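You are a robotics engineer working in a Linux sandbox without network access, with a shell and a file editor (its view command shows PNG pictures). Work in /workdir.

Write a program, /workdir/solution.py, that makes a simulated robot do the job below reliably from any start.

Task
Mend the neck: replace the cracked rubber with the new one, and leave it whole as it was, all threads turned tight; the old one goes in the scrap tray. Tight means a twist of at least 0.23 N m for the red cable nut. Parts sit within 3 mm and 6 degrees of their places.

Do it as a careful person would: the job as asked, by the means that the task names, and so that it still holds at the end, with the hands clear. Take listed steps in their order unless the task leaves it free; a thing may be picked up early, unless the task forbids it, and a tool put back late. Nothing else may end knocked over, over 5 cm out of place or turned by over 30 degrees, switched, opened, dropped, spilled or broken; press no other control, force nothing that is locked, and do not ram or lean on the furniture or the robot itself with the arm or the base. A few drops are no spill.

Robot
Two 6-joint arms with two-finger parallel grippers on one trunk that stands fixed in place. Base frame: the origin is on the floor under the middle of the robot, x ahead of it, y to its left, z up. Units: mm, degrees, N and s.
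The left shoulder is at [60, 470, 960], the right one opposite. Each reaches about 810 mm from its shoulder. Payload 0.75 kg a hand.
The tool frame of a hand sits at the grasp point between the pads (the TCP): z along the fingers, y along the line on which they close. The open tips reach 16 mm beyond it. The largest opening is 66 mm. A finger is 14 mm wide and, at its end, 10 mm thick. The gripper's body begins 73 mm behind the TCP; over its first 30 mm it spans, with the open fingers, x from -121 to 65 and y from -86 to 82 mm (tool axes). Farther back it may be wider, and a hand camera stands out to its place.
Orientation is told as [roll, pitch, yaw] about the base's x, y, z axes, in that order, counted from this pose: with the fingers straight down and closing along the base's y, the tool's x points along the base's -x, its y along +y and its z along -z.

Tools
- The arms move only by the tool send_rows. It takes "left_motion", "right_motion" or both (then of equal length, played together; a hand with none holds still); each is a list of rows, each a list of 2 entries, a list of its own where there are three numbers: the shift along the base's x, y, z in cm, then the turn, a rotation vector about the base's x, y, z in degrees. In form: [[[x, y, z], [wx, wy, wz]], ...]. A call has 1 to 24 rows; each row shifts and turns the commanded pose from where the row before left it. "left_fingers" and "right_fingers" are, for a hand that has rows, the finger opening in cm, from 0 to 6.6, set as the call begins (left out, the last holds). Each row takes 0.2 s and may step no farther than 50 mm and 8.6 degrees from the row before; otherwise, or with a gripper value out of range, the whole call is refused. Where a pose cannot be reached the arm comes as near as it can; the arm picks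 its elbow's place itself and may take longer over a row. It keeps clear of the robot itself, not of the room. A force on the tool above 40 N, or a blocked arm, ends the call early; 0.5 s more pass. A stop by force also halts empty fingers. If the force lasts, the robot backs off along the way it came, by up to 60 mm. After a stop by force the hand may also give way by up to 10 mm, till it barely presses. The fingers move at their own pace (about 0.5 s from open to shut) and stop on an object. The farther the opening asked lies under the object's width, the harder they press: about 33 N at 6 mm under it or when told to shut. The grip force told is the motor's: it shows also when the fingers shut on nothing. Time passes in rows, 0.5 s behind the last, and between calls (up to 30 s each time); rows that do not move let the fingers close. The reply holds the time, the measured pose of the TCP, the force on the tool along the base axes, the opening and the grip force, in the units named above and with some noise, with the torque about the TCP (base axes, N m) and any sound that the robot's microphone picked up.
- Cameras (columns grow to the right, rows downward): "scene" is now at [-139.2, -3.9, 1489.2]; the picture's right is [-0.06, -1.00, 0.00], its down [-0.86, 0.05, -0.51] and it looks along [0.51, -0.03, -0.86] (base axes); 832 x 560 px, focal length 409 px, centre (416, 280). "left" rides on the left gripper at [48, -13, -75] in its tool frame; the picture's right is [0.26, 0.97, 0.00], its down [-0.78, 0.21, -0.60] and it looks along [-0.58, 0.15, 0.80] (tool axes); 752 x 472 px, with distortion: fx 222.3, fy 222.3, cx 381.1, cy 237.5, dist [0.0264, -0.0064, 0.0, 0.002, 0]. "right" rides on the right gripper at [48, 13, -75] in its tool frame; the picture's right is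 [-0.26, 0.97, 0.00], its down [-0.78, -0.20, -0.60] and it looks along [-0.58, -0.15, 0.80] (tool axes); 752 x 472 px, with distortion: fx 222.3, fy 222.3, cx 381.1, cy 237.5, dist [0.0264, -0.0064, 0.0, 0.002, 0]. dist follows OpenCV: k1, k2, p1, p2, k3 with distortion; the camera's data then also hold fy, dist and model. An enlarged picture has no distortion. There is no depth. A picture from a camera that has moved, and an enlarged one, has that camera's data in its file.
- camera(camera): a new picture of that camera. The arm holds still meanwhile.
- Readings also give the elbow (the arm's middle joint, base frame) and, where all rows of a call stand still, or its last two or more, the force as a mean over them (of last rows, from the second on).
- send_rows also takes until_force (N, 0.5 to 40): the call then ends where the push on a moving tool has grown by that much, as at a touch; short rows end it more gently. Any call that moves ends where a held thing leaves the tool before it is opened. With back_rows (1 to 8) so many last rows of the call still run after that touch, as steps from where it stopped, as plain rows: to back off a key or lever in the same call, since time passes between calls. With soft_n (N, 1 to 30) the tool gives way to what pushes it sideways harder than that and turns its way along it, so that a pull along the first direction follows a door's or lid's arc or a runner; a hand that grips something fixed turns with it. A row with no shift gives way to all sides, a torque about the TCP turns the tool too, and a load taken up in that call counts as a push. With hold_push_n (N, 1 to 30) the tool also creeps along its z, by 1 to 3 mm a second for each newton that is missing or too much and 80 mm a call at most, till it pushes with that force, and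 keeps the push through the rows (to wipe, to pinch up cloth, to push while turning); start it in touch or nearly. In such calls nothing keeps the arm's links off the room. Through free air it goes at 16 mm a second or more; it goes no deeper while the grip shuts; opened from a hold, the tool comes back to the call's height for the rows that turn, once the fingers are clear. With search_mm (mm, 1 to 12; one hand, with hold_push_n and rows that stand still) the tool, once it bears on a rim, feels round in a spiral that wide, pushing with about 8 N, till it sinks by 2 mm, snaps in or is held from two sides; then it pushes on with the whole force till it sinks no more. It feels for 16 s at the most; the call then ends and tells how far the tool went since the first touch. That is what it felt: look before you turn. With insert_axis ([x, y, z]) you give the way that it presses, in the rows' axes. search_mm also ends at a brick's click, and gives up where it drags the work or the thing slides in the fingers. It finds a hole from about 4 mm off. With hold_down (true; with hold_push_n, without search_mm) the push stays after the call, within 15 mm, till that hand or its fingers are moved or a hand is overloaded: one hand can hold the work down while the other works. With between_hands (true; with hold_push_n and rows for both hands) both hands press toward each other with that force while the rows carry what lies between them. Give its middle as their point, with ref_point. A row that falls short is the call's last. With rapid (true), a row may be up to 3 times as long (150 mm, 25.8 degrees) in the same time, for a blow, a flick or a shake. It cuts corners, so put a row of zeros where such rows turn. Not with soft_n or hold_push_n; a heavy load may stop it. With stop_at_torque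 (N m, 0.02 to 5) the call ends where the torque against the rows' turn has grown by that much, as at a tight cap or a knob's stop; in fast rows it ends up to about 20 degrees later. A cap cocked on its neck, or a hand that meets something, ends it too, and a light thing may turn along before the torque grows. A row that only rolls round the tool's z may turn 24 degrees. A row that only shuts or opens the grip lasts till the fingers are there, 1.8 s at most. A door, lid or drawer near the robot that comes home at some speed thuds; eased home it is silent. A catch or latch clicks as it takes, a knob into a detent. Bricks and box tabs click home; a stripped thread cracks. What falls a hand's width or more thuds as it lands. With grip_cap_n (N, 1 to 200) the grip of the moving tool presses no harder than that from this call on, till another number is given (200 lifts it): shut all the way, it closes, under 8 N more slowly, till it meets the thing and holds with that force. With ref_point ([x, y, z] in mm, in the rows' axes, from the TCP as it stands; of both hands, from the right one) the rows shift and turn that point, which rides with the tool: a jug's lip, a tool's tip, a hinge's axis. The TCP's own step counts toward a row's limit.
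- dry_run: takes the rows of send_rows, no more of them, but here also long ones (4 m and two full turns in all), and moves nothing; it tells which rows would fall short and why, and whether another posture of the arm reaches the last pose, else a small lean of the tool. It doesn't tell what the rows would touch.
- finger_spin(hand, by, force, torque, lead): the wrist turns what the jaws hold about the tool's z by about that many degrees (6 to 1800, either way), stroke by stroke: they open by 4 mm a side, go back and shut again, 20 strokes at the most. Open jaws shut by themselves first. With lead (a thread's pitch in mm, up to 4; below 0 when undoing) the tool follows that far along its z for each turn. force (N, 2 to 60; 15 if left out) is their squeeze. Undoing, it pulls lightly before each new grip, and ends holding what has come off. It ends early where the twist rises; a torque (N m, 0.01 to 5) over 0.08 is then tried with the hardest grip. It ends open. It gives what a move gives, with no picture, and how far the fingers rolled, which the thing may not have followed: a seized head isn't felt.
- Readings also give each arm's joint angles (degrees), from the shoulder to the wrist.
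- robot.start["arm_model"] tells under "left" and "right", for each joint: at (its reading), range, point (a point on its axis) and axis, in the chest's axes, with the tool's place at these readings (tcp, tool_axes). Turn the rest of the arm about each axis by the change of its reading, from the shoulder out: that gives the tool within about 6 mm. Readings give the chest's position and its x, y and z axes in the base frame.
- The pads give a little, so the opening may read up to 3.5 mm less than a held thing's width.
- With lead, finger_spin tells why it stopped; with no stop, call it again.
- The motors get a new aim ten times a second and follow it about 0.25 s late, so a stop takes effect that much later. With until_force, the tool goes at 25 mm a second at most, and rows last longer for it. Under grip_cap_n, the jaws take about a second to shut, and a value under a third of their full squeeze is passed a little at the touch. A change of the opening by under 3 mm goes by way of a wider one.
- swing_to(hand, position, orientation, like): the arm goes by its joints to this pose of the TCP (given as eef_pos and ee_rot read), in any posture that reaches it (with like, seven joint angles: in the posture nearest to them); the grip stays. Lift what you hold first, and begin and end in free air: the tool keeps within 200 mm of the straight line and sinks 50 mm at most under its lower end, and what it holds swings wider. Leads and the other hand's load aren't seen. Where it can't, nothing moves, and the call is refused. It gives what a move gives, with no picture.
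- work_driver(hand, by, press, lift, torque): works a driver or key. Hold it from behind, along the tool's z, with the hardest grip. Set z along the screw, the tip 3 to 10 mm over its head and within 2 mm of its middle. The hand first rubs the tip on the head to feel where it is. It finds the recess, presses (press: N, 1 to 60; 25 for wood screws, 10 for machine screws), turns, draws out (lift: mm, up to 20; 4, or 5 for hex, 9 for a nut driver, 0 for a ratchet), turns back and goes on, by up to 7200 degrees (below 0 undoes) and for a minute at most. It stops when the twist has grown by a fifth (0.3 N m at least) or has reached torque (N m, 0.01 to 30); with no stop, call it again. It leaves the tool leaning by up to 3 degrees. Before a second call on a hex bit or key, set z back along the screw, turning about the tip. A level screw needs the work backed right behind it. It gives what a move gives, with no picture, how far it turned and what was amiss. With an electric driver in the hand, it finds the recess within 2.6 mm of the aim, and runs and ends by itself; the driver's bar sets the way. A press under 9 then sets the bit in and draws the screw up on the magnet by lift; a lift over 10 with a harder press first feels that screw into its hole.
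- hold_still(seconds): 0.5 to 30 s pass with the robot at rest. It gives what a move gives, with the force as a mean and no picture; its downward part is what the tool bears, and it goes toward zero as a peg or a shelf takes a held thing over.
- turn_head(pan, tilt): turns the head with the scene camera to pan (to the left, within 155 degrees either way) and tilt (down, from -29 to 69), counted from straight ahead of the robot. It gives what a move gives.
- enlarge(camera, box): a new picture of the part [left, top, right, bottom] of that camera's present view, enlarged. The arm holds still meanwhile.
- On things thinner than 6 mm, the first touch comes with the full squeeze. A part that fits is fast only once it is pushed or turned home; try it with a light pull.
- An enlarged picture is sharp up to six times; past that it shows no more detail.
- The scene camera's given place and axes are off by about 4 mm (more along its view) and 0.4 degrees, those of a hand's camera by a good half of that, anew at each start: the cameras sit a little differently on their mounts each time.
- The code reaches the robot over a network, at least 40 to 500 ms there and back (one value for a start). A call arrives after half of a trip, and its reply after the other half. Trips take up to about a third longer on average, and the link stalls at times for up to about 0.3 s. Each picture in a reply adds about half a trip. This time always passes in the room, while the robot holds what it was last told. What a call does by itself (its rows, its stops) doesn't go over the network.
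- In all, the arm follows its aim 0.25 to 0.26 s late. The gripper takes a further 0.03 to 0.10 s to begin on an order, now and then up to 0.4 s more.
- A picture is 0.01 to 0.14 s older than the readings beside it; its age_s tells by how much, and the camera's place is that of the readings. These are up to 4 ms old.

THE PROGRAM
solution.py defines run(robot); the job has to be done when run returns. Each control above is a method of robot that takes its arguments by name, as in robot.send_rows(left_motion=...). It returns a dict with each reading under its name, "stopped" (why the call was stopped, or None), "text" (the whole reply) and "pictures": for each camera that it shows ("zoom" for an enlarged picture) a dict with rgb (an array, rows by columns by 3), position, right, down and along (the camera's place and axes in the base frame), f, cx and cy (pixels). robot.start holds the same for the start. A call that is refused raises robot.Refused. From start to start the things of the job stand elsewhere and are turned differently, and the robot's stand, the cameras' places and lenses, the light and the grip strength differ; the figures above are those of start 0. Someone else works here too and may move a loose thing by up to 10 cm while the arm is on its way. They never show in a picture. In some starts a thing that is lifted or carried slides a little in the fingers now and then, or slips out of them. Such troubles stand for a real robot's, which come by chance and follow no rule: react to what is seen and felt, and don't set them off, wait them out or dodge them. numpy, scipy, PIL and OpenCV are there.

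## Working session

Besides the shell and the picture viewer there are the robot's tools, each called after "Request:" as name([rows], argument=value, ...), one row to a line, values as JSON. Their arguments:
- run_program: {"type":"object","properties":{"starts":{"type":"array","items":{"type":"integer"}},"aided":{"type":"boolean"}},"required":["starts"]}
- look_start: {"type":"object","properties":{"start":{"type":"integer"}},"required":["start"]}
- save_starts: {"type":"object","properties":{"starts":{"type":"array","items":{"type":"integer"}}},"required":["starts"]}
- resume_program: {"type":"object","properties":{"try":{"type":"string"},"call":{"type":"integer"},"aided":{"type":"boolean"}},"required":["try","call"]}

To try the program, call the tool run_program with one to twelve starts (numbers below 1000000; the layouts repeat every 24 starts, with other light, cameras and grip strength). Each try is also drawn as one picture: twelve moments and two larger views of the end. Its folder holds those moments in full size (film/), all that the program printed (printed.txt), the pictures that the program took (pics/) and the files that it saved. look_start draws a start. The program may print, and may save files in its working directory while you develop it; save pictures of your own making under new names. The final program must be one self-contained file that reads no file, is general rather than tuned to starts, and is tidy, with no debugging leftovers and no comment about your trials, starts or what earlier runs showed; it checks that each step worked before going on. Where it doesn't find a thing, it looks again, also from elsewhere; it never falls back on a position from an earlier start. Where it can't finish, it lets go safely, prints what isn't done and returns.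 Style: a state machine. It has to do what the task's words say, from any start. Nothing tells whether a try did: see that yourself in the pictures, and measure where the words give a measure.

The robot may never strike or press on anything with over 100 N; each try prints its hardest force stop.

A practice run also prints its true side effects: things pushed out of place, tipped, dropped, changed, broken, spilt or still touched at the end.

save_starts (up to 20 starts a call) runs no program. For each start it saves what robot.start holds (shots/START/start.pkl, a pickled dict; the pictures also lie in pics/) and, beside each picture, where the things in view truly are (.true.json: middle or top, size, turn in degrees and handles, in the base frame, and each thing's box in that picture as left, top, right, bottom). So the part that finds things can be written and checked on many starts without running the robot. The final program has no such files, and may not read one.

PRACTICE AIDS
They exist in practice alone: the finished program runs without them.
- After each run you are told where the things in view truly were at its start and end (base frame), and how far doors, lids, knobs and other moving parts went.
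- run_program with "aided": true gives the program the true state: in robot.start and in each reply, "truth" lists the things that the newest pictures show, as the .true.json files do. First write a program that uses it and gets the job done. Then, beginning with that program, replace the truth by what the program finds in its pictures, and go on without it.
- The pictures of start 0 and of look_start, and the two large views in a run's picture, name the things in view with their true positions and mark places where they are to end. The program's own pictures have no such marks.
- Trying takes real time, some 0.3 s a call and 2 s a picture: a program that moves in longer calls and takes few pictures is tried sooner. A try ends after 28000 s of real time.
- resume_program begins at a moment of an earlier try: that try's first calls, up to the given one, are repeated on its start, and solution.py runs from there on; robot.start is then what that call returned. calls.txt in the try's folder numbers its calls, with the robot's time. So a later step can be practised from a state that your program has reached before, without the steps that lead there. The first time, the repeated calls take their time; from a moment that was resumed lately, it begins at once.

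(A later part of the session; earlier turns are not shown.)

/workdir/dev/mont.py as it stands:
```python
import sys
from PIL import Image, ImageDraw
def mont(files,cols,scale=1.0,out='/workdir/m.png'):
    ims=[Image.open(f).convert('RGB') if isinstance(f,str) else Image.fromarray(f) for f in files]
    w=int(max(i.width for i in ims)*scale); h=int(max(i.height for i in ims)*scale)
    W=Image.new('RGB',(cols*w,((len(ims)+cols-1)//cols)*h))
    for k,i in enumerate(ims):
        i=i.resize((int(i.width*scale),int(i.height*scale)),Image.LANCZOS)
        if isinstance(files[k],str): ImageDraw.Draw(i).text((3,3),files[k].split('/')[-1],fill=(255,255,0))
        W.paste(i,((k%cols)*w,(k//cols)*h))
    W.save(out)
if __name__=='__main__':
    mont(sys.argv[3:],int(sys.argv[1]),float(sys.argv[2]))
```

```bash
cd /workdir && cat src/p2.py
```

```text
# ---------------------------------------------------------------- seeing

TONE_AXES = unit(np.array([[1.0, 1, 1], [1, -1, 0], [1, 1, -2]])) * [[0.4], [1], [1]]


def tone(rgb):
    """Log brightness and two log hues: a step in these is the same in any light."""
    return np.log(np.asarray(rgb, np.float32) + 25) @ TONE_AXES.T.astype(np.float32)


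TONES = {name: tone(colour[0]) for name, colour in COLOURS.items()}
HIDDEN = len(COLOURS)
PIXELS_PER_MM = 2.8
COLLAR_POINTS = 24


def alike(colour):
    """The colours that a surface of this one may show."""
    return dict(metal=('metal', 'white'), white=('metal', 'white'), plate=('plate', 'black')).get(colour, (colour,))


def balanced(image):
    """The image in the light in which the mat has its usual colour."""
    few = image[::4, ::4].reshape(-1, 3)
    red, green, blue = np.log(few + 1).T
    mat = few[(np.abs(green - (red + blue) / 2 - 0.17) < 0.09) & (np.abs(red - blue) < 0.36) & (few[:, 1] > 50)]
    if len(mat) < 0.02 * len(few):
        return image
    return image * (COLOURS['mat'][0] / np.median(mat, 0)).astype(np.float32)


def colour_labels(image):
    tones = tone(image)
    return np.argmin([(((tones - TONES[name]) / np.float32([light, hue, hue])) ** 2).sum(2)
                      for name, (_, light, hue) in COLOURS.items()], 0).astype(np.uint8)


class View:
    """A picture without distortion, with its camera's place."""

    def __init__(self, picture):
        self.eye = np.array(picture['position'], float)
        self.axes = Rotation.from_matrix([picture['right'], picture['down'], picture['along']]).as_matrix()
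        self.focal = picture['f']
        self.centre = np.array([picture['cx'], picture['cy']]) - 0.5
        self.image = balanced(cv2.GaussianBlur(np.asarray(picture['rgb'], np.float32), (0, 0), 0.7))
        self.labels = np.pad(colour_labels(self.image)[5:-5, 5:-5], 5, constant_values=HIDDEN)

    def placed(self, eye, axes):
        view = copy.copy(self)
        view.eye, view.axes = eye, axes
        return view

    def pixel(self, points):
        local = (np.asarray(points, float) - self.eye) @ self.axes.T
        return self.centre + self.focal * local[..., :2] / np.maximum(local[..., 2:], 1.0)

    def ray(self, pixels):
        slope = (np.asarray(pixels, float) - self.centre) / self.focal
        return unit(np.concatenate([slope, np.ones_like(slope[..., :1])], -1) @ self.axes)

    def at_height(self, pixels, height):
        ray = self.ray(pixels)
        return self.eye + ray * (height - self.eye[2]) / ray[..., 2:]

    def colours(self, pixels):
        grid = pixels.astype(np.float32).reshape(len(pixels), -1, 2)
        found = cv2.remap(self.image, grid, None, cv2.INTER_LINEAR, borderMode=cv2.BORDER_REPLICATE)
        return found.reshape(*pixels.shape[:-1], 3)

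    def label(self, pixels):
        index = np.clip(np.rint(pixels), 0, np.array(self.labels.shape[::-1]) - 1).astype(int)
        return self.labels[index[..., 1], index[..., 0]]

    def share(self, points, colour):
        """Which share of the points along the last but one axis shows that colour, of those in sight."""
        labels = self.label(self.pixel(points))
        wanted = [list(COLOURS).index(name) for name in alike(colour)]
        return np.isin(labels, wanted).sum(-1) / np.maximum((labels != HIDDEN).sum(-1), 0.5 * labels.shape[-1])

    def in_sight(self, points):
        return (self.label(self.pixel(points)) != HIDDEN).mean(-1)

    def box_round(self, point):
        """The part of a whole view that, enlarged, shows a place as large as the fits want it."""
        size = np.array(self.labels.shape[::-1])
        half = size / 2 / np.clip(PIXELS_PER_MM * ((point - self.eye) @ self.axes[2]) / self.focal, 1.2, 6)
        centre = np.clip(self.pixel(point), half, size - half)
        return np.r_[centre - half, centre + half].astype(int)

    def without(self, corners, margin=5):
        """The view with the outline of a convex body left out."""
        view = copy.copy(self)
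        view.labels = self.labels.copy()
        hull = cv2.convexHull(np.rint(self.pixel(corners)).astype(np.int32))
        cv2.fillConvexPoly(view.labels, hull, HIDDEN)
        cv2.polylines(view.labels, [hull], True, HIDDEN, 2 * margin)
        return view

    def without_solids(self, solids, margin=3):
        view = self
        for solid in solids:
            view = view.without(silhouette(self.eye, solid, 24)[0], margin)
        return view


def segment(a, b, outward, count):
    """Points on a straight edge, with its direction and the way out of the body."""
    share = (np.arange(count)[:, None] + 0.5) / count
    return a + share * (b - a), np.tile(unit(b - a), (count, 1)), np.tile(outward, (count, 1))


def silhouette(eye, solid, count=72):
    """Points on a cylinder's outline as seen from eye, with directions as in segment."""
    offset = eye - solid.base
    toward = unit(offset - (offset @ solid.axis) * solid.axis + 1e-9)
    across = np.cross(solid.axis, toward)
    distance = offset @ toward
    angle = (np.arange(count)[:, None] + 0.5) * 2 * np.pi / count
    outward = np.cos(angle) * toward + np.sin(angle) * across
    far = distance * np.cos(angle) <= solid.radius
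    pieces = [(solid.base + solid.radius * outward + far * solid.height * solid.axis,
               np.cross(solid.axis, outward), outward)]
    if distance > 1.1 * solid.radius:
        graze = np.arccos(solid.radius / distance)
        for side in (1, -1):
            out = np.cos(graze) * toward + side * np.sin(graze) * across
            foot = solid.base + solid.radius * out
            pieces.append(segment(foot, foot + solid.height * solid.axis, out, max(2, int(solid.height / 2.5))))
    return [np.vstack(column) for column in zip(*pieces)]


def ray_depth(eye, rays, solid):
    """How far each ray goes till it meets the cylinder."""
    offset = eye - solid.base
    level, climb = offset @ solid.axis, rays @ solid.axis + 1e-12
    offset, flat = offset - level * solid.axis, rays - climb[:, None] * solid.axis
    a, b = (flat * flat).sum(1) + 1e-12, flat @ offset
    spread = b * b - a * (offset @ offset - solid.radius ** 2)
    root = np.sqrt(np.maximum(spread, 0))
    caps = np.sort([-level / climb, (solid.height - level) / climb], 0)
    enter, leave = np.maximum((-b - root) / a, caps[0]), np.minimum((-b + root) / a, caps[1])
    return np.where((spread > 0) & (leave > enter) & (enter > 0), enter, np.inf)


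Edges = namedtuple('Edges', 'points pixels normals steps')


def edges_of(view, groups, solids=(), fixture=None):
    """The visible points of some outlines, and the step in tone that each should show."""
    points, along, outward = (np.vstack([group[k] for group in groups]) for k in range(3))
    inside = np.concatenate([[group[3]] * len(group[0]) for group in groups])
    pixels = view.pixel(points)
    tangent = unit(view.pixel(points + 0.1 * along) - pixels + 1e-12)
    normals = tangent[:, ::-1] * [-1, 1]
    normals *= np.sign(((view.pixel(points + 0.1 * outward) - pixels) * normals).sum(1))[:, None]
    distance = np.linalg.norm(points - view.eye, axis=1)
    names = np.array([solid.colour for solid in solids] + ['plate', 'mat'])
    keep, beyond = view.label(pixels) != HIDDEN, []
    for offset in (1.0, 3.5):
        rays = view.ray(pixels + offset * normals)
        plate = np.full(len(rays), np.inf)
        if fixture:
            reach = (TABLE + 10 - view.eye[2]) / rays[:, 2]
            plate = np.where(fixture.on_plate(view.eye + reach[:, None] * rays) & (reach > 0), reach, plate)
        depths = np.array([ray_depth(view.eye, rays, s) for s in solids] + [plate, np.full(len(rays), 1e4)])
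        keep &= depths.min(0) > distance - 3
        beyond.append(names[depths.argmin(0)])
    keep &= (beyond[0] == beyond[1]) & (beyond[0] != inside)
    steps = np.array([TONES[b] - TONES[a] for a, b in zip(inside[keep], beyond[0][keep])]).reshape(-1, 3)
    return Edges(points[keep], pixels[keep], normals[keep], steps)


def find_edges(view, edges, reach):
    """Seek each expected edge along its normal; gives the pixels found and how well they match."""
    pace = 0.5 if reach < 8 else 1.0
    half = int(2 / pace)
    offsets = pace * np.arange(-int(reach / pace) - half - 2, int(reach / pace) + half + 3)
    lines = edges.pixels[:, None] + offsets[:, None] * edges.normals[:, None]
    sideways = (edges.normals[:, ::-1] * [-1.5, 1.5])[:, None]
    profile = sum(view.colours(lines + k * sideways) for k in (-1, 0, 1)) / 3
    tones = tone(profile)
    step = tones[:, 2 * half:] - tones[:, :-2 * half]
    size = (step * unit(edges.steps)[:, None]).sum(2)
    alike = np.clip(size / (np.linalg.norm(step, axis=2) + 1e-6), 0, 1) ** 2
    alike *= np.clip(2 * size / np.linalg.norm(edges.steps, axis=1)[:, None], 0, 1)
    slope = np.linalg.norm(profile[:, 2:] - profile[:, :-2], axis=2)[:, half - 1:-half + 1] / (2 * pace)
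    before, here, after = slope[:, :-2], slope[:, 1:-1], slope[:, 2:]
    match = ((here >= after) & (here > before)) * alike[:, 1:-1] * np.minimum(here / 5, 1)
    offsets = offsets[half + 1:-half - 1]
    best = np.arange(len(match)), (match * np.exp(-0.72 * (offsets / reach) ** 2)).argmax(1)
    bend = np.minimum(before[best] - 2 * here[best] + after[best], -1e-6)
    shift = offsets[best[1]] + pace * np.clip(0.5 * (before[best] - after[best]) / bend, -1, 1)
    return edges.pixels + shift[:, None] * edges.normals, np.where(match[best] > 0.2, match[best], 0)


def register(view, outline, pivot, spread, reaches):
    """Move the camera about pivot till the outline lies on the picture's edges.

    spread tells how far it may be off, in mm and degrees along and about the axes.
    Gives the view as moved and the share of the outline that is confirmed.
    """
    prior = np.diag(np.r_[spread[:3], np.radians(spread[3:])] ** -2.0)
    change, moved, share = np.zeros(6), view, 0.0
    for reach in reaches:
        edges = outline(moved)
        if len(edges.points) < 15:
            return moved, 0.0
        found, match = find_edges(moved, edges, reach)
        scale = max(reach / 3, 0.7)
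        for _ in range(3):
            miss = ((moved.pixel(edges.points) - found) * edges.normals).sum(1)
            local = (edges.points - moved.eye) @ moved.axes.T
            slant = -(edges.normals * local[:, :2]).sum(1) / local[:, 2]
            pull = np.c_[edges.normals, slant] * moved.focal / local[:, 2:] @ moved.axes
            jacobian = -np.c_[pull, np.cross(edges.points - pivot - change[:3], pull)]
            weight = match / (1 + (miss / scale) ** 2) ** 2 / scale ** 2
            change -= np.linalg.solve(jacobian.T @ (jacobian * weight[:, None]) + prior,
                                      jacobian.T @ (weight * miss) + prior @ change)
            swing = turn(change[3:])
            moved = view.placed(pivot + change[:3] + swing @ (view.eye - pivot), view.axes @ swing.T)
        share = float(np.mean((match > 0) & (np.abs(miss) < 1.2)))
    return moved, share


def fixture_outline(fixture):
    solids = fixture.solids()

    def outline(view):
        groups = [(*silhouette(view.eye, s), s.colour) for s in solids if s.radius > ROD_RADIUS]
        return edges_of(view, groups + fixture.plate_edges(view.eye), solids, fixture)
    return outline


def fit_part(view, part, middle, spread, reaches, fixture):
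    """The true middle of an upright part that should be there, and the share of its outline that is confirmed."""
    solids = solids_of(part, middle)
    scene = solids + fixture.solids()

    def outline(moved):
        return edges_of(moved, [(*silhouette(moved.eye, s), s.colour) for s in solids], scene, fixture)
    moved, share = register(view, outline, middle, spread, reaches)
    return view.eye + view.axes.T @ moved.axes @ (middle - moved.eye), share


def arcs(*spans):
    """Points and directions on arcs round z, each given by radius, height, first and last angle, and count."""
    r, z, angle = np.vstack([[(r, z, a) for a in np.radians(np.linspace(*span))] for r, z, *span in spans]).T
    outward = np.c_[np.cos(angle), np.sin(angle), 0 * angle]
    return r[:, None] * outward + z[:, None] * UP, np.cross(UP, outward)


def rims(part, collar_up=False, mouth_points=16):
    """The round edges that show from above and from +x, about the middle of the part's widest piece."""
    radius, half = part.radius, part.height - middle_height(part)
    top, mouth = (half + NUT_COLLAR - 0.5, COLLAR_MOUTH) if collar_up else (half, part.mouth)
    spans = [(radius, part.chamfer - half, -65, 65, 26), (radius, half - 0.8, -75, 75, 16),
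             (radius - 0.8, half, -75, 75, 16), (radius, half - part.chamfer, 80, 280, 40),
             (mouth, top, 0, 340, mouth_points), (BORE, top - mouth + BORE, 80, 280, mouth_points - 2)]
    return arcs(*spans, *[(COLLAR_RADIUS, top, 0, 345, COLLAR_POINTS)] * collar_up)


def edge_strength(view, blur):
    """A function that rates closed lines by the contrast across them, whatever the colours."""
    image = cv2.GaussianBlur(100 * np.log(view.image + 25), (0, 0), blur)
    dx, dy = (cv2.Sobel(image, cv2.CV_32F, k, 1 - k, ksize=1) * max(blur, 1) / 2 for k in (1, 0))
    tensor = np.dstack([(dx * dx).mean(2), (dx * dy).mean(2), (dy * dy).mean(2)])

    def strength(points, along):
        pixels = view.pixel(points)
        u, v = np.moveaxis(unit(view.pixel(points + 0.1 * along) - pixels), -1, 0)
        xx, xy, yy = np.moveaxis(cv2.remap(tensor, pixels.astype(np.float32), None, cv2.INTER_LINEAR), -1, 0)
        across = np.maximum(xx * v * v - 2 * xy * u * v + yy * u * u, 0)
        return np.log1p(np.sqrt(across) * (across / (xx + yy + 0.1)) ** 2).mean(1)
    return strength


def combinations(*values):
    return np.stack(np.meshgrid(*values), -1).reshape(-1, len(values)).astype(float)


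def climb(rate, start, steps, paces=(1, 1, 1, 0.5, 0.5, 0.5, 0.25, 0.25, 0.12)):
    """The best numbers near start, sought in ever shorter steps, and their rating."""
    star = combinations(*[[-1, 0, 1]] * len(start)) * steps
    for pace in paces:
        tries = start + pace * star
        ratings = rate(tries)
        start = tries[ratings.argmax()]
    return start, ratings.max()


def facing_frames(axes, toward):
    """For each axis three rows: the way toward the camera across it, the way to the side, and itself."""
    side = unit(np.cross(axes, toward) + 1e-9)
    return np.stack([np.cross(side, axes), side, axes], 1)


def fit_held(view, part, middle, frame):
    """Middle, axis and edge strength of a part that may have slid and tipped between the pads.

    The z of frame is where its axis should be, and the y is the line on which the fingers close.
    """
    toward = unit((view.eye - middle) @ frame * [1, 0, 1])
    slides = np.array([np.cross([0, 1, 0], toward), toward, [0, 1, 0]]) @ frame.T
    points, along = rims(part)

    def placed(changes):
        axes = turn(np.radians(changes[:, [4, 3, 3]] * [1, 1, 0]))[:, :, 2] @ frame.T
        return middle + changes[:, :3] @ slides, axes

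    def rate(changes):
        middles, axes = placed(changes)
        frames = facing_frames(axes, view.eye - middles)
        doubt = 0.002 * ((changes / [3, 2, 0.4, 8, 1]) ** 2).sum(1)
        return strength(middles[:, None] + points @ frames, along @ frames) - doubt

    tries = combinations(np.arange(-10, 10.1, 0.5), np.arange(-8, 9, 2), [0], np.arange(-36, 37, 3), [0])
    strength = edge_strength(view, 1.6)
    start = tries[rate(tries).argmax()]
    strength = edge_strength(view, 0.5)
    change, rating = climb(rate, start, [0.3, 1, 0.3, 1.5, 0.8])
    (middle,), (axis,) = placed(change[None])
    return middle, axis, rating


Sighting = namedtuple('Sighting', 'rating middle axis')


def fit_loose(view, part, middle, floor, collar_up):
    """The sighting of a part that lies near middle in any way, with that end toward the camera."""
    radius, half = part.radius, part.height - middle_height(part)
    toward = unit(view.eye - middle)
    slides = facing_frames(toward[None], view.axes[0])[0]
    points, along = rims(part, collar_up, 40 if part is NUT else 16)
    for side in (1, -1):
        wall = segment(np.array([0, side * radius, -half]), np.array([0, side * radius, half]), UP, 6)
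        points, along = np.r_[wall[0], points], np.r_[wall[1], along]
    inside, outside = (arcs((radius + by, half + by, 90, 270, 14), (radius + by, -half - by, -90, 90, 14))[0]
                       for by in (-1.8, 2.2))
    if part is NUT:
        inside = np.r_[inside, ring([COLLAR_RADIUS - 2], (half + NUT_COLLAR - 1.5) * (1 if collar_up else -1))]

    def placed(changes):
        return middle + changes[:, :3] @ slides, turn(np.radians(changes[:, 3:]) @ slides[:2]) @ toward

    def rate(changes):
        middles, axes = placed(changes)
        frames = facing_frames(axes, view.eye - middles)
        within, without = (view.share(middles[:, None] + p @ frames, part.colour) for p in (inside, outside))
        rise = axes[:, 2] * (-1 if collar_up else 1)
        aloft = middles[:, 2] - depth_below(part, rise) - floor
        doubt = (np.minimum(aloft, 0) / 20) ** 2 + (np.maximum(aloft, 0) / 60) ** 2
        doubt += 0.25 * np.minimum(np.abs(np.sin(2 * np.arccos(np.clip(rise, -1, 1)))) / 0.5, 1) ** 2
        doubt += np.maximum(np.linalg.norm(changes[:, 3:], axis=1) - 92, 0)
        return strength(middles[:, None] + points @ frames, along @ frames) + within - without - doubt

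    near = np.arange(-4, 5) * radius / 7
    tries = combinations(near, near, [0, 20], *[np.arange(-90, 91, 15)] * 2)
    tries = tries[np.linalg.norm(tries[:, 3:], axis=1) < 95]
    strength = edge_strength(view, 3.0)
    ratings, starts = rate(tries), []
    for _ in range(5):
        start = tries[ratings.argmax()]
        ratings[np.linalg.norm(tries[:, 3:] - start[3:], axis=1) < 40] = -np.inf
        starts.append(climb(rate, start, [1, 1, 5, 5, 5], (1, 1, 1, 1, 0.5))[0])
    strength = edge_strength(view, 0.8)
    change, rating = max((climb(rate, start, [0.5, 0.5, 2, 3, 3]) for start in starts), key=lambda found: found[1])
    (middle,), (axis,) = placed(change[None])
    if collar_up:
        frame = facing_frames(axis[None], view.eye - middle)
        collar_rim, = strength(middle + points[-COLLAR_POINTS:] @ frame, along[-COLLAR_POINTS:] @ frame)
        return Sighting(rating + 0.4 * (collar_rim - 1), middle, -axis)
    return Sighting(rating, middle, axis)


def ring(radii, height, count=12):
    angle = 2 * np.pi * np.arange(count) / count
    return np.vstack([np.c_[r * np.cos(angle + r), r * np.sin(angle + r), np.full(count, height)] for r in radii])


def grid(centre, half, pace):
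    """Places on the floor plan round a centre, shaped to be added to a list of points."""
    steps = pace * np.arange(-int(half / pace), int(half / pace) + 1)
    x, y = np.meshgrid(centre[0] + steps, centre[1] + steps)
    return np.c_[x.ravel(), y.ravel(), np.zeros(x.size)][:, None]


def best_place(score, places):
    """The middle of the best scoring places, and their score."""
    best = score.argmax()
    near = (score >= score[best] - 0.03) & (np.linalg.norm(places[:, 0] - places[best], axis=1) < 15)
    return places[near, 0].mean(0), float(score[best])


def spot_neck(view, centre, half):
    """The whole neck, known by its red nut on the blue plate over the dark base."""
    places = grid(centre, half, 4)
    score = view.share(places + ring((8, 11), seat(10) - 0.5), 'red')
    score *= np.minimum(2 * view.share(places + ring((19, 24), seat(8)), 'blue'), 1)
    score *= 0.5 + np.minimum(view.share(places + ring((42, 52), PLATE_TOP), 'plate'), 0.5)
    return best_place(score, places)


def plate_yaw(view, origin):
    """How the base plate is turned, from its dark corners and its white label."""
    corners = np.array([[x, y, PLATE_TOP] for x in (-55, 55) for y in (-55, -38, 38, 55)])
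    label = np.array([[x, y, PLATE_TOP] for x in (-53, -45) for y in np.linspace(-30, 30, 9)])
    yaws = np.arange(-180, 180, 3)
    turned = np.array([about_z(yaw).T for yaw in yaws])
    score = view.share(origin + corners @ turned, 'plate') + view.share(origin + label @ turned, 'white')
    best = np.exp(1j * np.radians(yaws[score >= score.max() - 0.06]))
    return np.degrees(np.angle(best.mean()))


def top_face(part):
    """Points on the top of a part that rests at the origin."""
    return ring(np.linspace(7.5, part.radius - 2.5, 3), part.height)


def spot_part(view, part, places):
    """How much each place looks like that part lying flat on it with something else round it."""
    inner = view.share(places + top_face(part), part.colour)
    score = np.zeros(len(places))
    likely = inner > 0.3
    if likely.any():
        away = unit((places[likely] - view.eye) * [1, 1, 0])
        rim = ring([part.radius + 5], 0, 24)
        around = places[likely] + rim + ((away * rim).sum(2) > 0)[..., None] * part.height * UP
        other = 1 - view.share(around, part.colour)
        ground = view.share(around, 'mat') + view.share(around, 'yellow')
        score[likely] = inner[likely] * other * (0.5 + 0.5 * ground)
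    return score


def spot_tray(view, centre, half):
    """Middle, turn and score of the yellow tray."""
    places = grid(centre, half, 10)
    places = places[view.share(places + ring((10, 25, 40), 755), 'yellow') > 0.5]
    if not len(places):
        return None, 0.0, 0.0
    places = grid(np.median(places[:, 0], 0), 45, 3)
    side = np.linspace(-0.8, 0.8, 7)
    frame = np.array([[a, b] for s in (-1, 1) for k in side for a, b in ((s, k), (k, s))])
    inner, outer = (np.c_[frame * (TRAY_HALF + by), np.full(len(frame), TRAY_TOP - 1)] for by in (-3, 5))
    found = []
    for yaw in range(0, 180, 6):
        inside, outside = (places + points @ about_z(yaw).T for points in (inner, outer))
        near = ((outside - places) * (view.eye - places)).sum(2, where=[True, True, False]) > 0
        outside[near, 2] = TABLE
        found.append((*best_place(view.share(inside, 'yellow') * (1 - view.share(outside, 'yellow')), places), yaw))
    middle, score, yaw = max(found, key=lambda entry: entry[1])
    return middle, yaw, score
```

```bash
cd /workdir && grep -E " neck [0-9]|== |pick " runs/026_start61/log.txt | cut -c1-80 | awk '{printf "%s | ", $0} END{print ""}' | sed 's/  */ /g' | cut -c1-3000; ls runs/026_start61 | head -40; cat dev/hook.py
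```

```text
0 t0 == survey | 7 t10 == calibrate | 12 t20 neck 0.73 | 18 t33 neck 0.76 | 18 t33 == plan | 18 t33 == undo_nut | 22 t38 neck 0.77 | 99 t174 == carry | 99 t174 == lay_down | 105 t190 == plan | 105 t190 == take_off | 109 t195 neck 0.76 | 112 t201 pick bushing [ 3.3 0. 11.8] 11.94 20.9 | 113 t203 == carry | 113 t203 == lay_down | 119 t217 == plan | 119 t217 == take_off | 123 t222 neck 0.7 | 127 t229 pick head plate [ 3.9 0. 13. ] 12.02 55.6 | 128 t232 == carry | 128 t232 == lay_down | 134 t246 == plan | 134 t246 == take_off | 138 t251 neck 0.7 | 142 t259 pick rubber [ 4.1 0. 12.1] 11.87 46.6 | 143 t262 == carry | 143 t262 == lay_down | 149 t277 == plan | 149 t277 == take_off | 153 t282 neck 0.67 | 156 t289 pick neck disc [ 5.4 0. 13.6] 11.99 55.8 | 157 t292 == carry | 157 t292 == lay_down | 163 t307 == plan | 163 t307 == take_off | 167 t312 neck 0.68 | 170 t319 pick cracked rubber [ 4.1 0. 11.9] 12.09 46.7 | 171 t322 == carry | 171 t322 == drop_in_tray | 177 t336 == plan | 177 t336 == fetch | 189 t360 pick rubber [ 4.9 -0. 11.7] 22.06 46.5 | 190 t365 == carry | 190 t365 == put_on | 193 t369 neck 0.52 | 196 t379 == recover | 198 t382 == carry | 198 t382 == put_on | 200 t384 neck 0.48 | 200 t384 neck 0.52 | 210 t405 neck 0.68 | 210 t405 == plan | 210 t405 == fetch | 220 t427 pick neck disc [ 3.7 0. 14.1] 11.97 55.4 | 221 t432 == carry | 221 t432 == put_on | 223 t435 neck 0.68 | 233 t455 neck 0.67 | 233 t455 == plan | 233 t455 == fetch | 241 t471 pick rubber [ 3.6 -0. 9.7] 11.83 46.8 | 242 t476 == carry | 242 t476 == put_on | 244 t479 neck 0.63 | 253 t496 neck 0.71 | 253 t496 == plan | 253 t496 == fetch | 263 t515 pick head plate [ 4.3 0. 11.3] 12.22 55.5 | 264 t520 == carry | 264 t520 == put_on | 267 t525 neck 0.68 | 270 t538 == recover | 271 t540 == carry | 271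 t540 == put_on | 273 t542 neck 0.69 | 282 t559 neck 0.71 | 282 t559 == plan | 282 t559 == fetch | 290 t574 pick bushing [ 3.3 -0. 10.6] 11.9 20.7 | 291 t579 == carry | 291 t579 == put_on | 293 t581 neck 0.67 | 303 t600 neck 0.78 | 303 t600 == plan | 303 t600 == fetch | 312 t626 pick cable nut [ 4.7 -0. 6.1] 11.83 28.3 | 313 t631 == carry | 313 t631 == put_on | 315 t634 neck 0.74 | 326 t653 neck 0.59 | 326 t653 == plan | 326 t653 == tighten | 330 t657 neck 0.58 | 424 t819 == plan | 424 t819 == check | 428 t826 neck 0.6 | 434 t839 neck 0.61 | 
calls.txt
film
film.png
fit_0007_001.jpg
fit_0007_002.jpg
fit_0011_003.jpg
fit_0012_004.jpg
fit_0017_005.jpg
fit_0018_006.jpg
fit_0022_007.jpg
fit_0022_008.jpg
fit_0109_009.jpg
fit_0109_010.jpg
fit_0123_011.jpg
fit_0123_012.jpg
fit_0138_013.jpg
fit_0138_014.jpg
fit_0153_015.jpg
fit_0153_016.jpg
fit_0167_017.jpg
fit_0167_018.jpg
fit_0183_019.jpg
fit_0193_020.jpg
fit_0200_021.jpg
fit_0200_022.jpg
fit_0210_023.jpg
fit_0210_024.jpg
fit_0216_025.jpg
fit_0223_026.jpg
fit_0233_027.jpg
fit_0233_028.jpg
fit_0238_029.jpg
fit_0244_030.jpg
fit_0253_031.jpg
fit_0253_032.jpg
fit_0258_033.jpg
fit_0267_034.jpg
fit_0273_035.jpg
fit_0282_036.jpg
fit_0282_037.jpg


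# ---- dev hook
import sys, pickle, time, traceback
LIMIT = 2200
class _Spy:
    def __init__(s, robot):
        s._r = robot; s.start = robot.start; s.Refused = robot.Refused; s.log = []; s.last = dict(robot.start); s.npic = 0
        s.log.append(s._strip(robot.start, ('start', {})))
    def _strip(s, r, call):
        e = {k: v for k, v in r.items() if k != 'pictures'}
        e['pics'] = {c: {k: v for k, v in p.items() if k != 'rgb'} for c, p in r.get('pictures', {}).items()}
        e['call'] = call; return e
    def __getattr__(s, name):
        f = getattr(s._r, name)
        def call(**kw):
            if s.last['t'] > LIMIT: raise RuntimeError('time limit')
            r = f(**kw); s.last.update(r); s.log.append(s._strip(r, (name, kw))); return r
        return call
_run = run
SPY = None
class _Out:
    def __init__(s): s.f = open('log.txt', 'w'); s.nl = True
    def write(s, t):
        if s.nl and t.strip(): s.f.write('%d t%.0f ' % (len(SPY.log) - 1, SPY.last['t']))
        s.nl = t.endswith('\n'); s.f.write(t); s.f.flush()
    def flush(s): pass
_reg = register; _nreg = [0]
def register(view, outline, pivot, spread, reaches):
    moved, share = _reg(view, outline, pivot, spread, reaches)
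    im = np.clip(view.image, 0, 255).astype(np.uint8)[:, :, ::-1].copy()
    e = outline(moved)
    if len(e.points):
        f, m = find_edges(moved, e, 2)
        for p, q, w in zip(e.pixels, f, m):
            cv2.circle(im, (int(p[0] * 16), int(p[1] * 16)), 16, (0, 255, 0) if w > 0 and np.linalg.norm(p - q) < 1.2 else (255, 0, 255), -1, cv2.LINE_AA, 4)
    cv2.putText(im, '%.2f' % share, (5, 460), 0, 0.7, (0, 255, 255), 2)
    _nreg[0] += 1
    cv2.imwrite('fit_%04d_%03d.jpg' % (len(SPY.log) - 1, _nreg[0]), im)
    return moved, share
def run(robot):
    global SPY
    np.set_printoptions(precision=1, suppress=True, linewidth=220)
    SPY = _Spy(robot); out = sys.stdout; sys.stdout = _Out()
    try:
        _run(SPY)
    except Exception:
        traceback.print_exc(file=sys.stdout); print('CRASH', file=out)
    finally:
        sys.stdout = out; pickle.dump(SPY.log, open('log.pkl', 'wb'))
        print(''.join(open('log.txt').readlines()[-2:])[-300:])
```

```bash
cd /workdir && python3 dev/mont.py 2 0.9 runs/026_start61/fit_0193_020.jpg runs/026_start61/fit_0330*.jpg runs/026_start61/fit_0200_022.jpg runs/026_start61/fit_0167_017.jpg >/dev/null; ls runs/026_start61/fit_0330*
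```

```text
runs/026_start61/fit_0330_046.jpg
runs/026_start61/fit_0330_047.jpg
```

View /workdir/m.png

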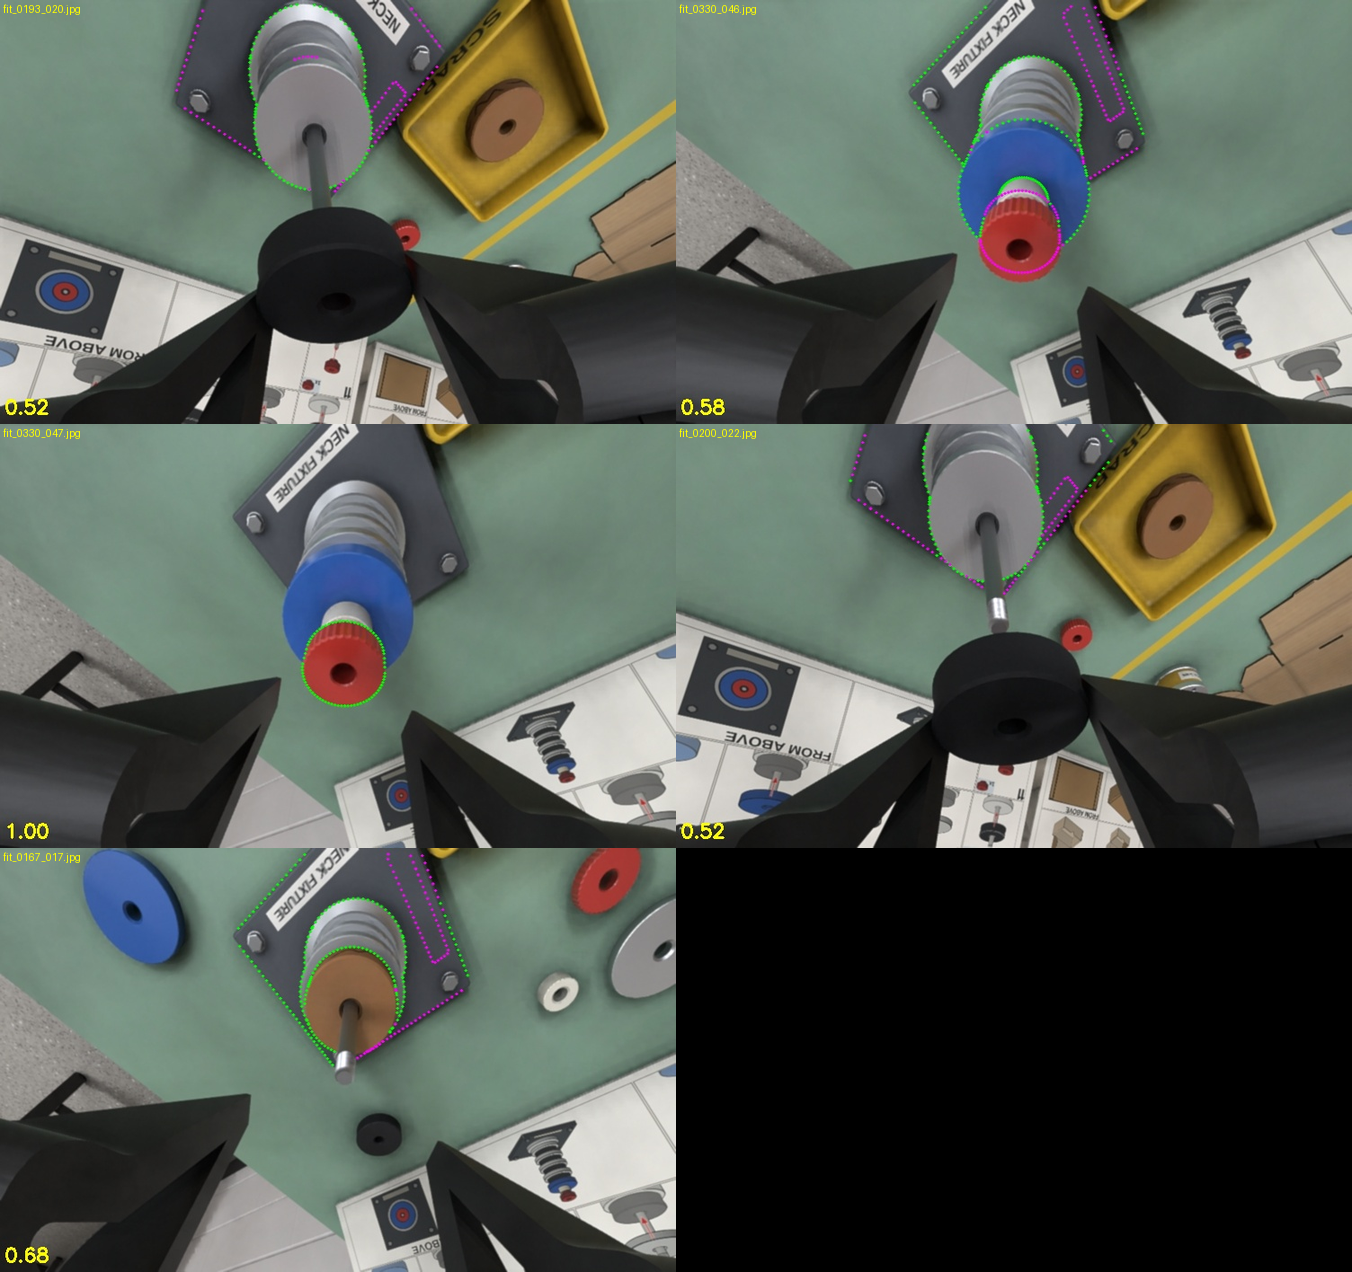

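```bash
cd /workdir && grep -h "survey \[" runs/02[126]_start*/log.txt | sed 's/  */ /g' | cut -d' ' -f4- | tr '\n' ';'; echo; ls runs/026_start61/pics | head -8; ls shots | tr '\n' ' '; ls dev
```

```text
[434. 72. 0.] -0.04 0.82 1.0;[423.3 118.7 0. ] 0.22 0.88 1.0;[480. 74. 0.] 0.05 0.82 1.0;[394. -26. 0.] 0.08 0.86 1.0;[428. 28. 0.] 0.19 0.86 1.0;[392. -18. 0.] 0.18 0.86 1.0;[434. 28. 0.] 0.13 0.84 1.0;[425. -27. 0.] -89.98 0.81 1.0;[ 386. -128. 0.] -0.03 0.87 1.0;[435.3 65.3 0. ] -0.72 0.83 1.0;[440. -82. 0.] -0.23 0.89 1.0;[435.3 21.3 0. ] 0.12 0.85 1.0;[446. 131. 0.] -0.18 0.85 1.0;[437.3 74.7 0. ] -0.12 0.84 1.0;[474. 74. 0.] 0.02 0.84 1.0;[479.3 126.7 0. ] 0.42 0.81 1.0;[442. 126. 0.] -0.15 0.83 1.0;[430. 128. 0.] 0.01 0.87 1.0;[434. 120. 0.] -0.08 0.84 1.0;[414. 120. 0.] -0.19 0.88 1.0;[382. -30. 0.] -90.42 0.77 1.0;[432. 118. 0.] -0.53 0.84 1.0;[432. 118. 0.] -0.26 0.86 1.0;[434.7 113.3 0. ] 0.14 0.84 1.0;[436. 72. 0.] -0.12 0.83 1.0;[480. 74. 0.] -0.24 0.81 1.0;[492. 123. 0.] -0.33 0.82 1.0;[378. -28. 0.] 0.09 0.88 1.0;[429.3 129.3 0. ] 0.16 0.84 1.0;[430. 24. 0.] -90.08 0.74 1.0;[ 386.7 -127.3 0. ] 0.18 0.87 1.0;[423.3 -74.7 0. ] 180.28 0.83 1.0;
000_left.json
000_left.png
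000_right.json
000_right.png
000_scene.json
000_scene.png
007_scene.json
007_scene.png
0 1 10 100 101 102 103 104 105 106 107 108 109 11 110 111 112 113 114 115 116 117 118 119 12 13 14 15 16 17 18 19 2 20 21 22 23 3 4 5 6 7 8 9 a1.py
a2.py
a3.py
a4.py
a5.py
a6.py
a7.py
a8.py
acc.py
acc2.py
arm0.py
base.py
e1.py
e2.py
e3.py
e4.py
e5.py
e6.py
grab_fetch.py
grab_held.py
grab_moves.py
grab_neck.py
held2.py
heldlib.py
hook.py
ins.py
ins2.py
kin.py
kin2.py
lg.sh
lib.py
mont.py
necklib.py
plan_sim.py
replay.py
shares.py
src_013
src_014
src_015
src_019
src_021
src_022
stats.py
summ.py
t_cast.py
t_col.py
t_lab.py
t_loose.py
tr.py
tt.py
tumlib.py
v0.py
v1.py
v2.py
wr.py
x1.py
x2.py
x_drop.py
x_grem.py
x_ins.py
x_post.py
x_tq.py
xm.py
```

```bash
cd /workdir && ls runs/026_start61/pics | head -30 | tr '\n' ' '; cat runs/026_start61/calls.txt | head -10 | cut -c1-150; cat dev/replay.py | head -50; cat mk.sh; python3 - <<'E'
from PIL import Image
ims=[Image.open(f'/workdir/runs/026_start{s}/fit_0007_002.jpg') for s in (61,68,58,65)]
print([i.size for i in ims])
E
python3 dev/mont.py 2 0.85 runs/026_start{61,68,58,65}/fit_0007_002.jpg
```

```text
000_left.json 000_left.png 000_right.json 000_right.png 000_scene.json 000_scene.png 007_scene.json 007_scene.png 008_zoom.json 008_zoom.png 013_zoom.json 013_zoom.png 014_zoom.json 014_zoom.png 021_zoom.json 021_zoom.png 022_zoom.json 022_zoom.png 027_zoom.json 027_zoom.png 125_zoom.json 125_zoom.png 135_zoom.json 135_zoom.png 142_zoom.json 142_zoom.png 151_zoom.json 151_zoom.png 159_zoom.json 159_zoom.png 1 1.4 s swing_to
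2 4.4 s send_rows
3 5.3 s swing_to
4 8.6 s send_rows
5 9.9 s turn_head
6 10.1 s camera
7 11.4 s enlarge
8 14.1 s send_rows
9 14.9 s swing_to
10 19.9 s send_rows
# offline replay of the neck sightings of a run, with other priors; prints held-part errors against the truth
import glob,json,pickle,sys,os
for _f in sorted(glob.glob('/workdir/src/p*.py')): exec(compile(open(_f).read(),_f,'exec'))
np.set_printoptions(precision=1,suppress=True,linewidth=220)
def note(*a): pass
def load(f):
    j=json.load(open(f.replace('.png','.json'))); j['rgb']=cv2.imread(f)[:,:,::-1].copy(); return j
BY={p.name:p for p in WHOLE_NECK+[CRACKED]}
def replay(d):
    L=pickle.load(open(d+'/log.pkl','rb')); txt=open(d+'/log.txt').read().splitlines()
    files=dict(zip([i for i,e in enumerate(L) if e['call'][0]=='enlarge'],sorted(glob.glob(d+'/pics/*_zoom.png'))))
    class R:
        start=dict(L[0]); start['pictures']={c:load(f'{d}/pics/000_{c}.png') for c in ('left','right')}; c=0
        def enlarge(s,camera,box): return {'pictures':{'zoom':load(files[s.c])}}
    r=R(); job=Job(r); sv=[l for l in txt if 'survey [' in l][0]
    o=np.array([float(x) for x in sv.split('[')[1].split(']')[0].split()]); yaw=float(sv.split(']')[1].split()[0])
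    rod=np.array([t for t in L[0]['truth'] if t['name']=='neck disc'][0]['centre'])*[1,1,0]
    job.fixture=Fixture(o,yaw,WHOLE_NECK); notes={}
    for l in txt: notes.setdefault(int(l.split()[0]),[]).append(l.split(None,2)[2])
    arms={a.side:a for a in job.arms}; first=set(); last={}; out=[]; pick=None; truth={}
    for c,e in enumerate(L):
        r.c=c; N=notes.get(c,[])
        for a in job.arms:
            if a.side+'_eef_pos' in e: a.sense(e)
        for t in e.get('truth') or []:
            if 'centre' in t and flat_distance(np.array(t['centre']),rod)<2 and t['centre'][2]<906 and abs(t['centre'][2]-900)>0: pass
        for n in N:
            if n.startswith('pick '):
                pt=np.array([float(x) for x in n.split('[')[1].split(']')[0].split()]); lean=np.radians(float(n.split(']')[1].split()[0]))
                pick=BY[n[5:n.index('[')].strip()],Pose(pt,-np.array([np.sin(lean),0,np.cos(lean)]))
        if e['call'][0]!='enlarge' or e['call'][1]['camera']=='scene': continue
        arm=job.arm=arms[e['call'][1]['camera']]
        if e['call'][1]['box']==[250,100,510,263]: arm.calibrate(); continue
        if not any(n.startswith('neck ') for n in N): continue
        T=[t for t in e['truth'] if 'centre' in t]
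        tops=[t['centre'][2] for t in T if flat_distance(np.array(t['centre']),rod)<2.5 and t['centre'][2]<906]
        count=sum(job.fixture.place(k)[2]<max(tops)+3 for k in range(10)); parts=list(WHOLE_NECK)
        if any(t['name']=='cracked rubber' and flat_distance(np.array(t['centre']),rod)<3 for t in T): parts[4]=CRACKED
        job.fixture.parts=parts[:count]
        held=any(n.startswith('held ') for n in N); job.hold=pick[1] if held else None; job.item=Item(pick[0],0) if held else None
        try: view=job.sight_neck(arm,arm.side not in first)
        except Setback as s: print(c,s); continue
        first.add(arm.side)
        if held:
            job.sight_held(view); m=job.held_pose().point-o
            t=min(T,key=lambda t:np.linalg.norm(t['centre']-rod-m)); err=m-(t['centre']-rod)
            if pick[0] is NUT: err[2]-=middle_height(NUT)-8.5
            away=unit((o-arm.chain.shoulder)*[1,1,0]); out.append((c,arm.side,pick[0].name,count,np.array([err@away,err@np.cross(UP,away),err[2]])))
    return out
if __name__=='__main__':
#!/bin/bash
# ./mk.sh final | ./mk.sh [extra files]
cd /workdir
if [ "$1" = final ]; then cat src/p*.py > solution.py; else cat src/p*.py "$@" dev/hook.py > solution.py; fi
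python3 -m py_compile solution.py
[(832, 560), (832, 560), (832, 560), (832, 560)]
```

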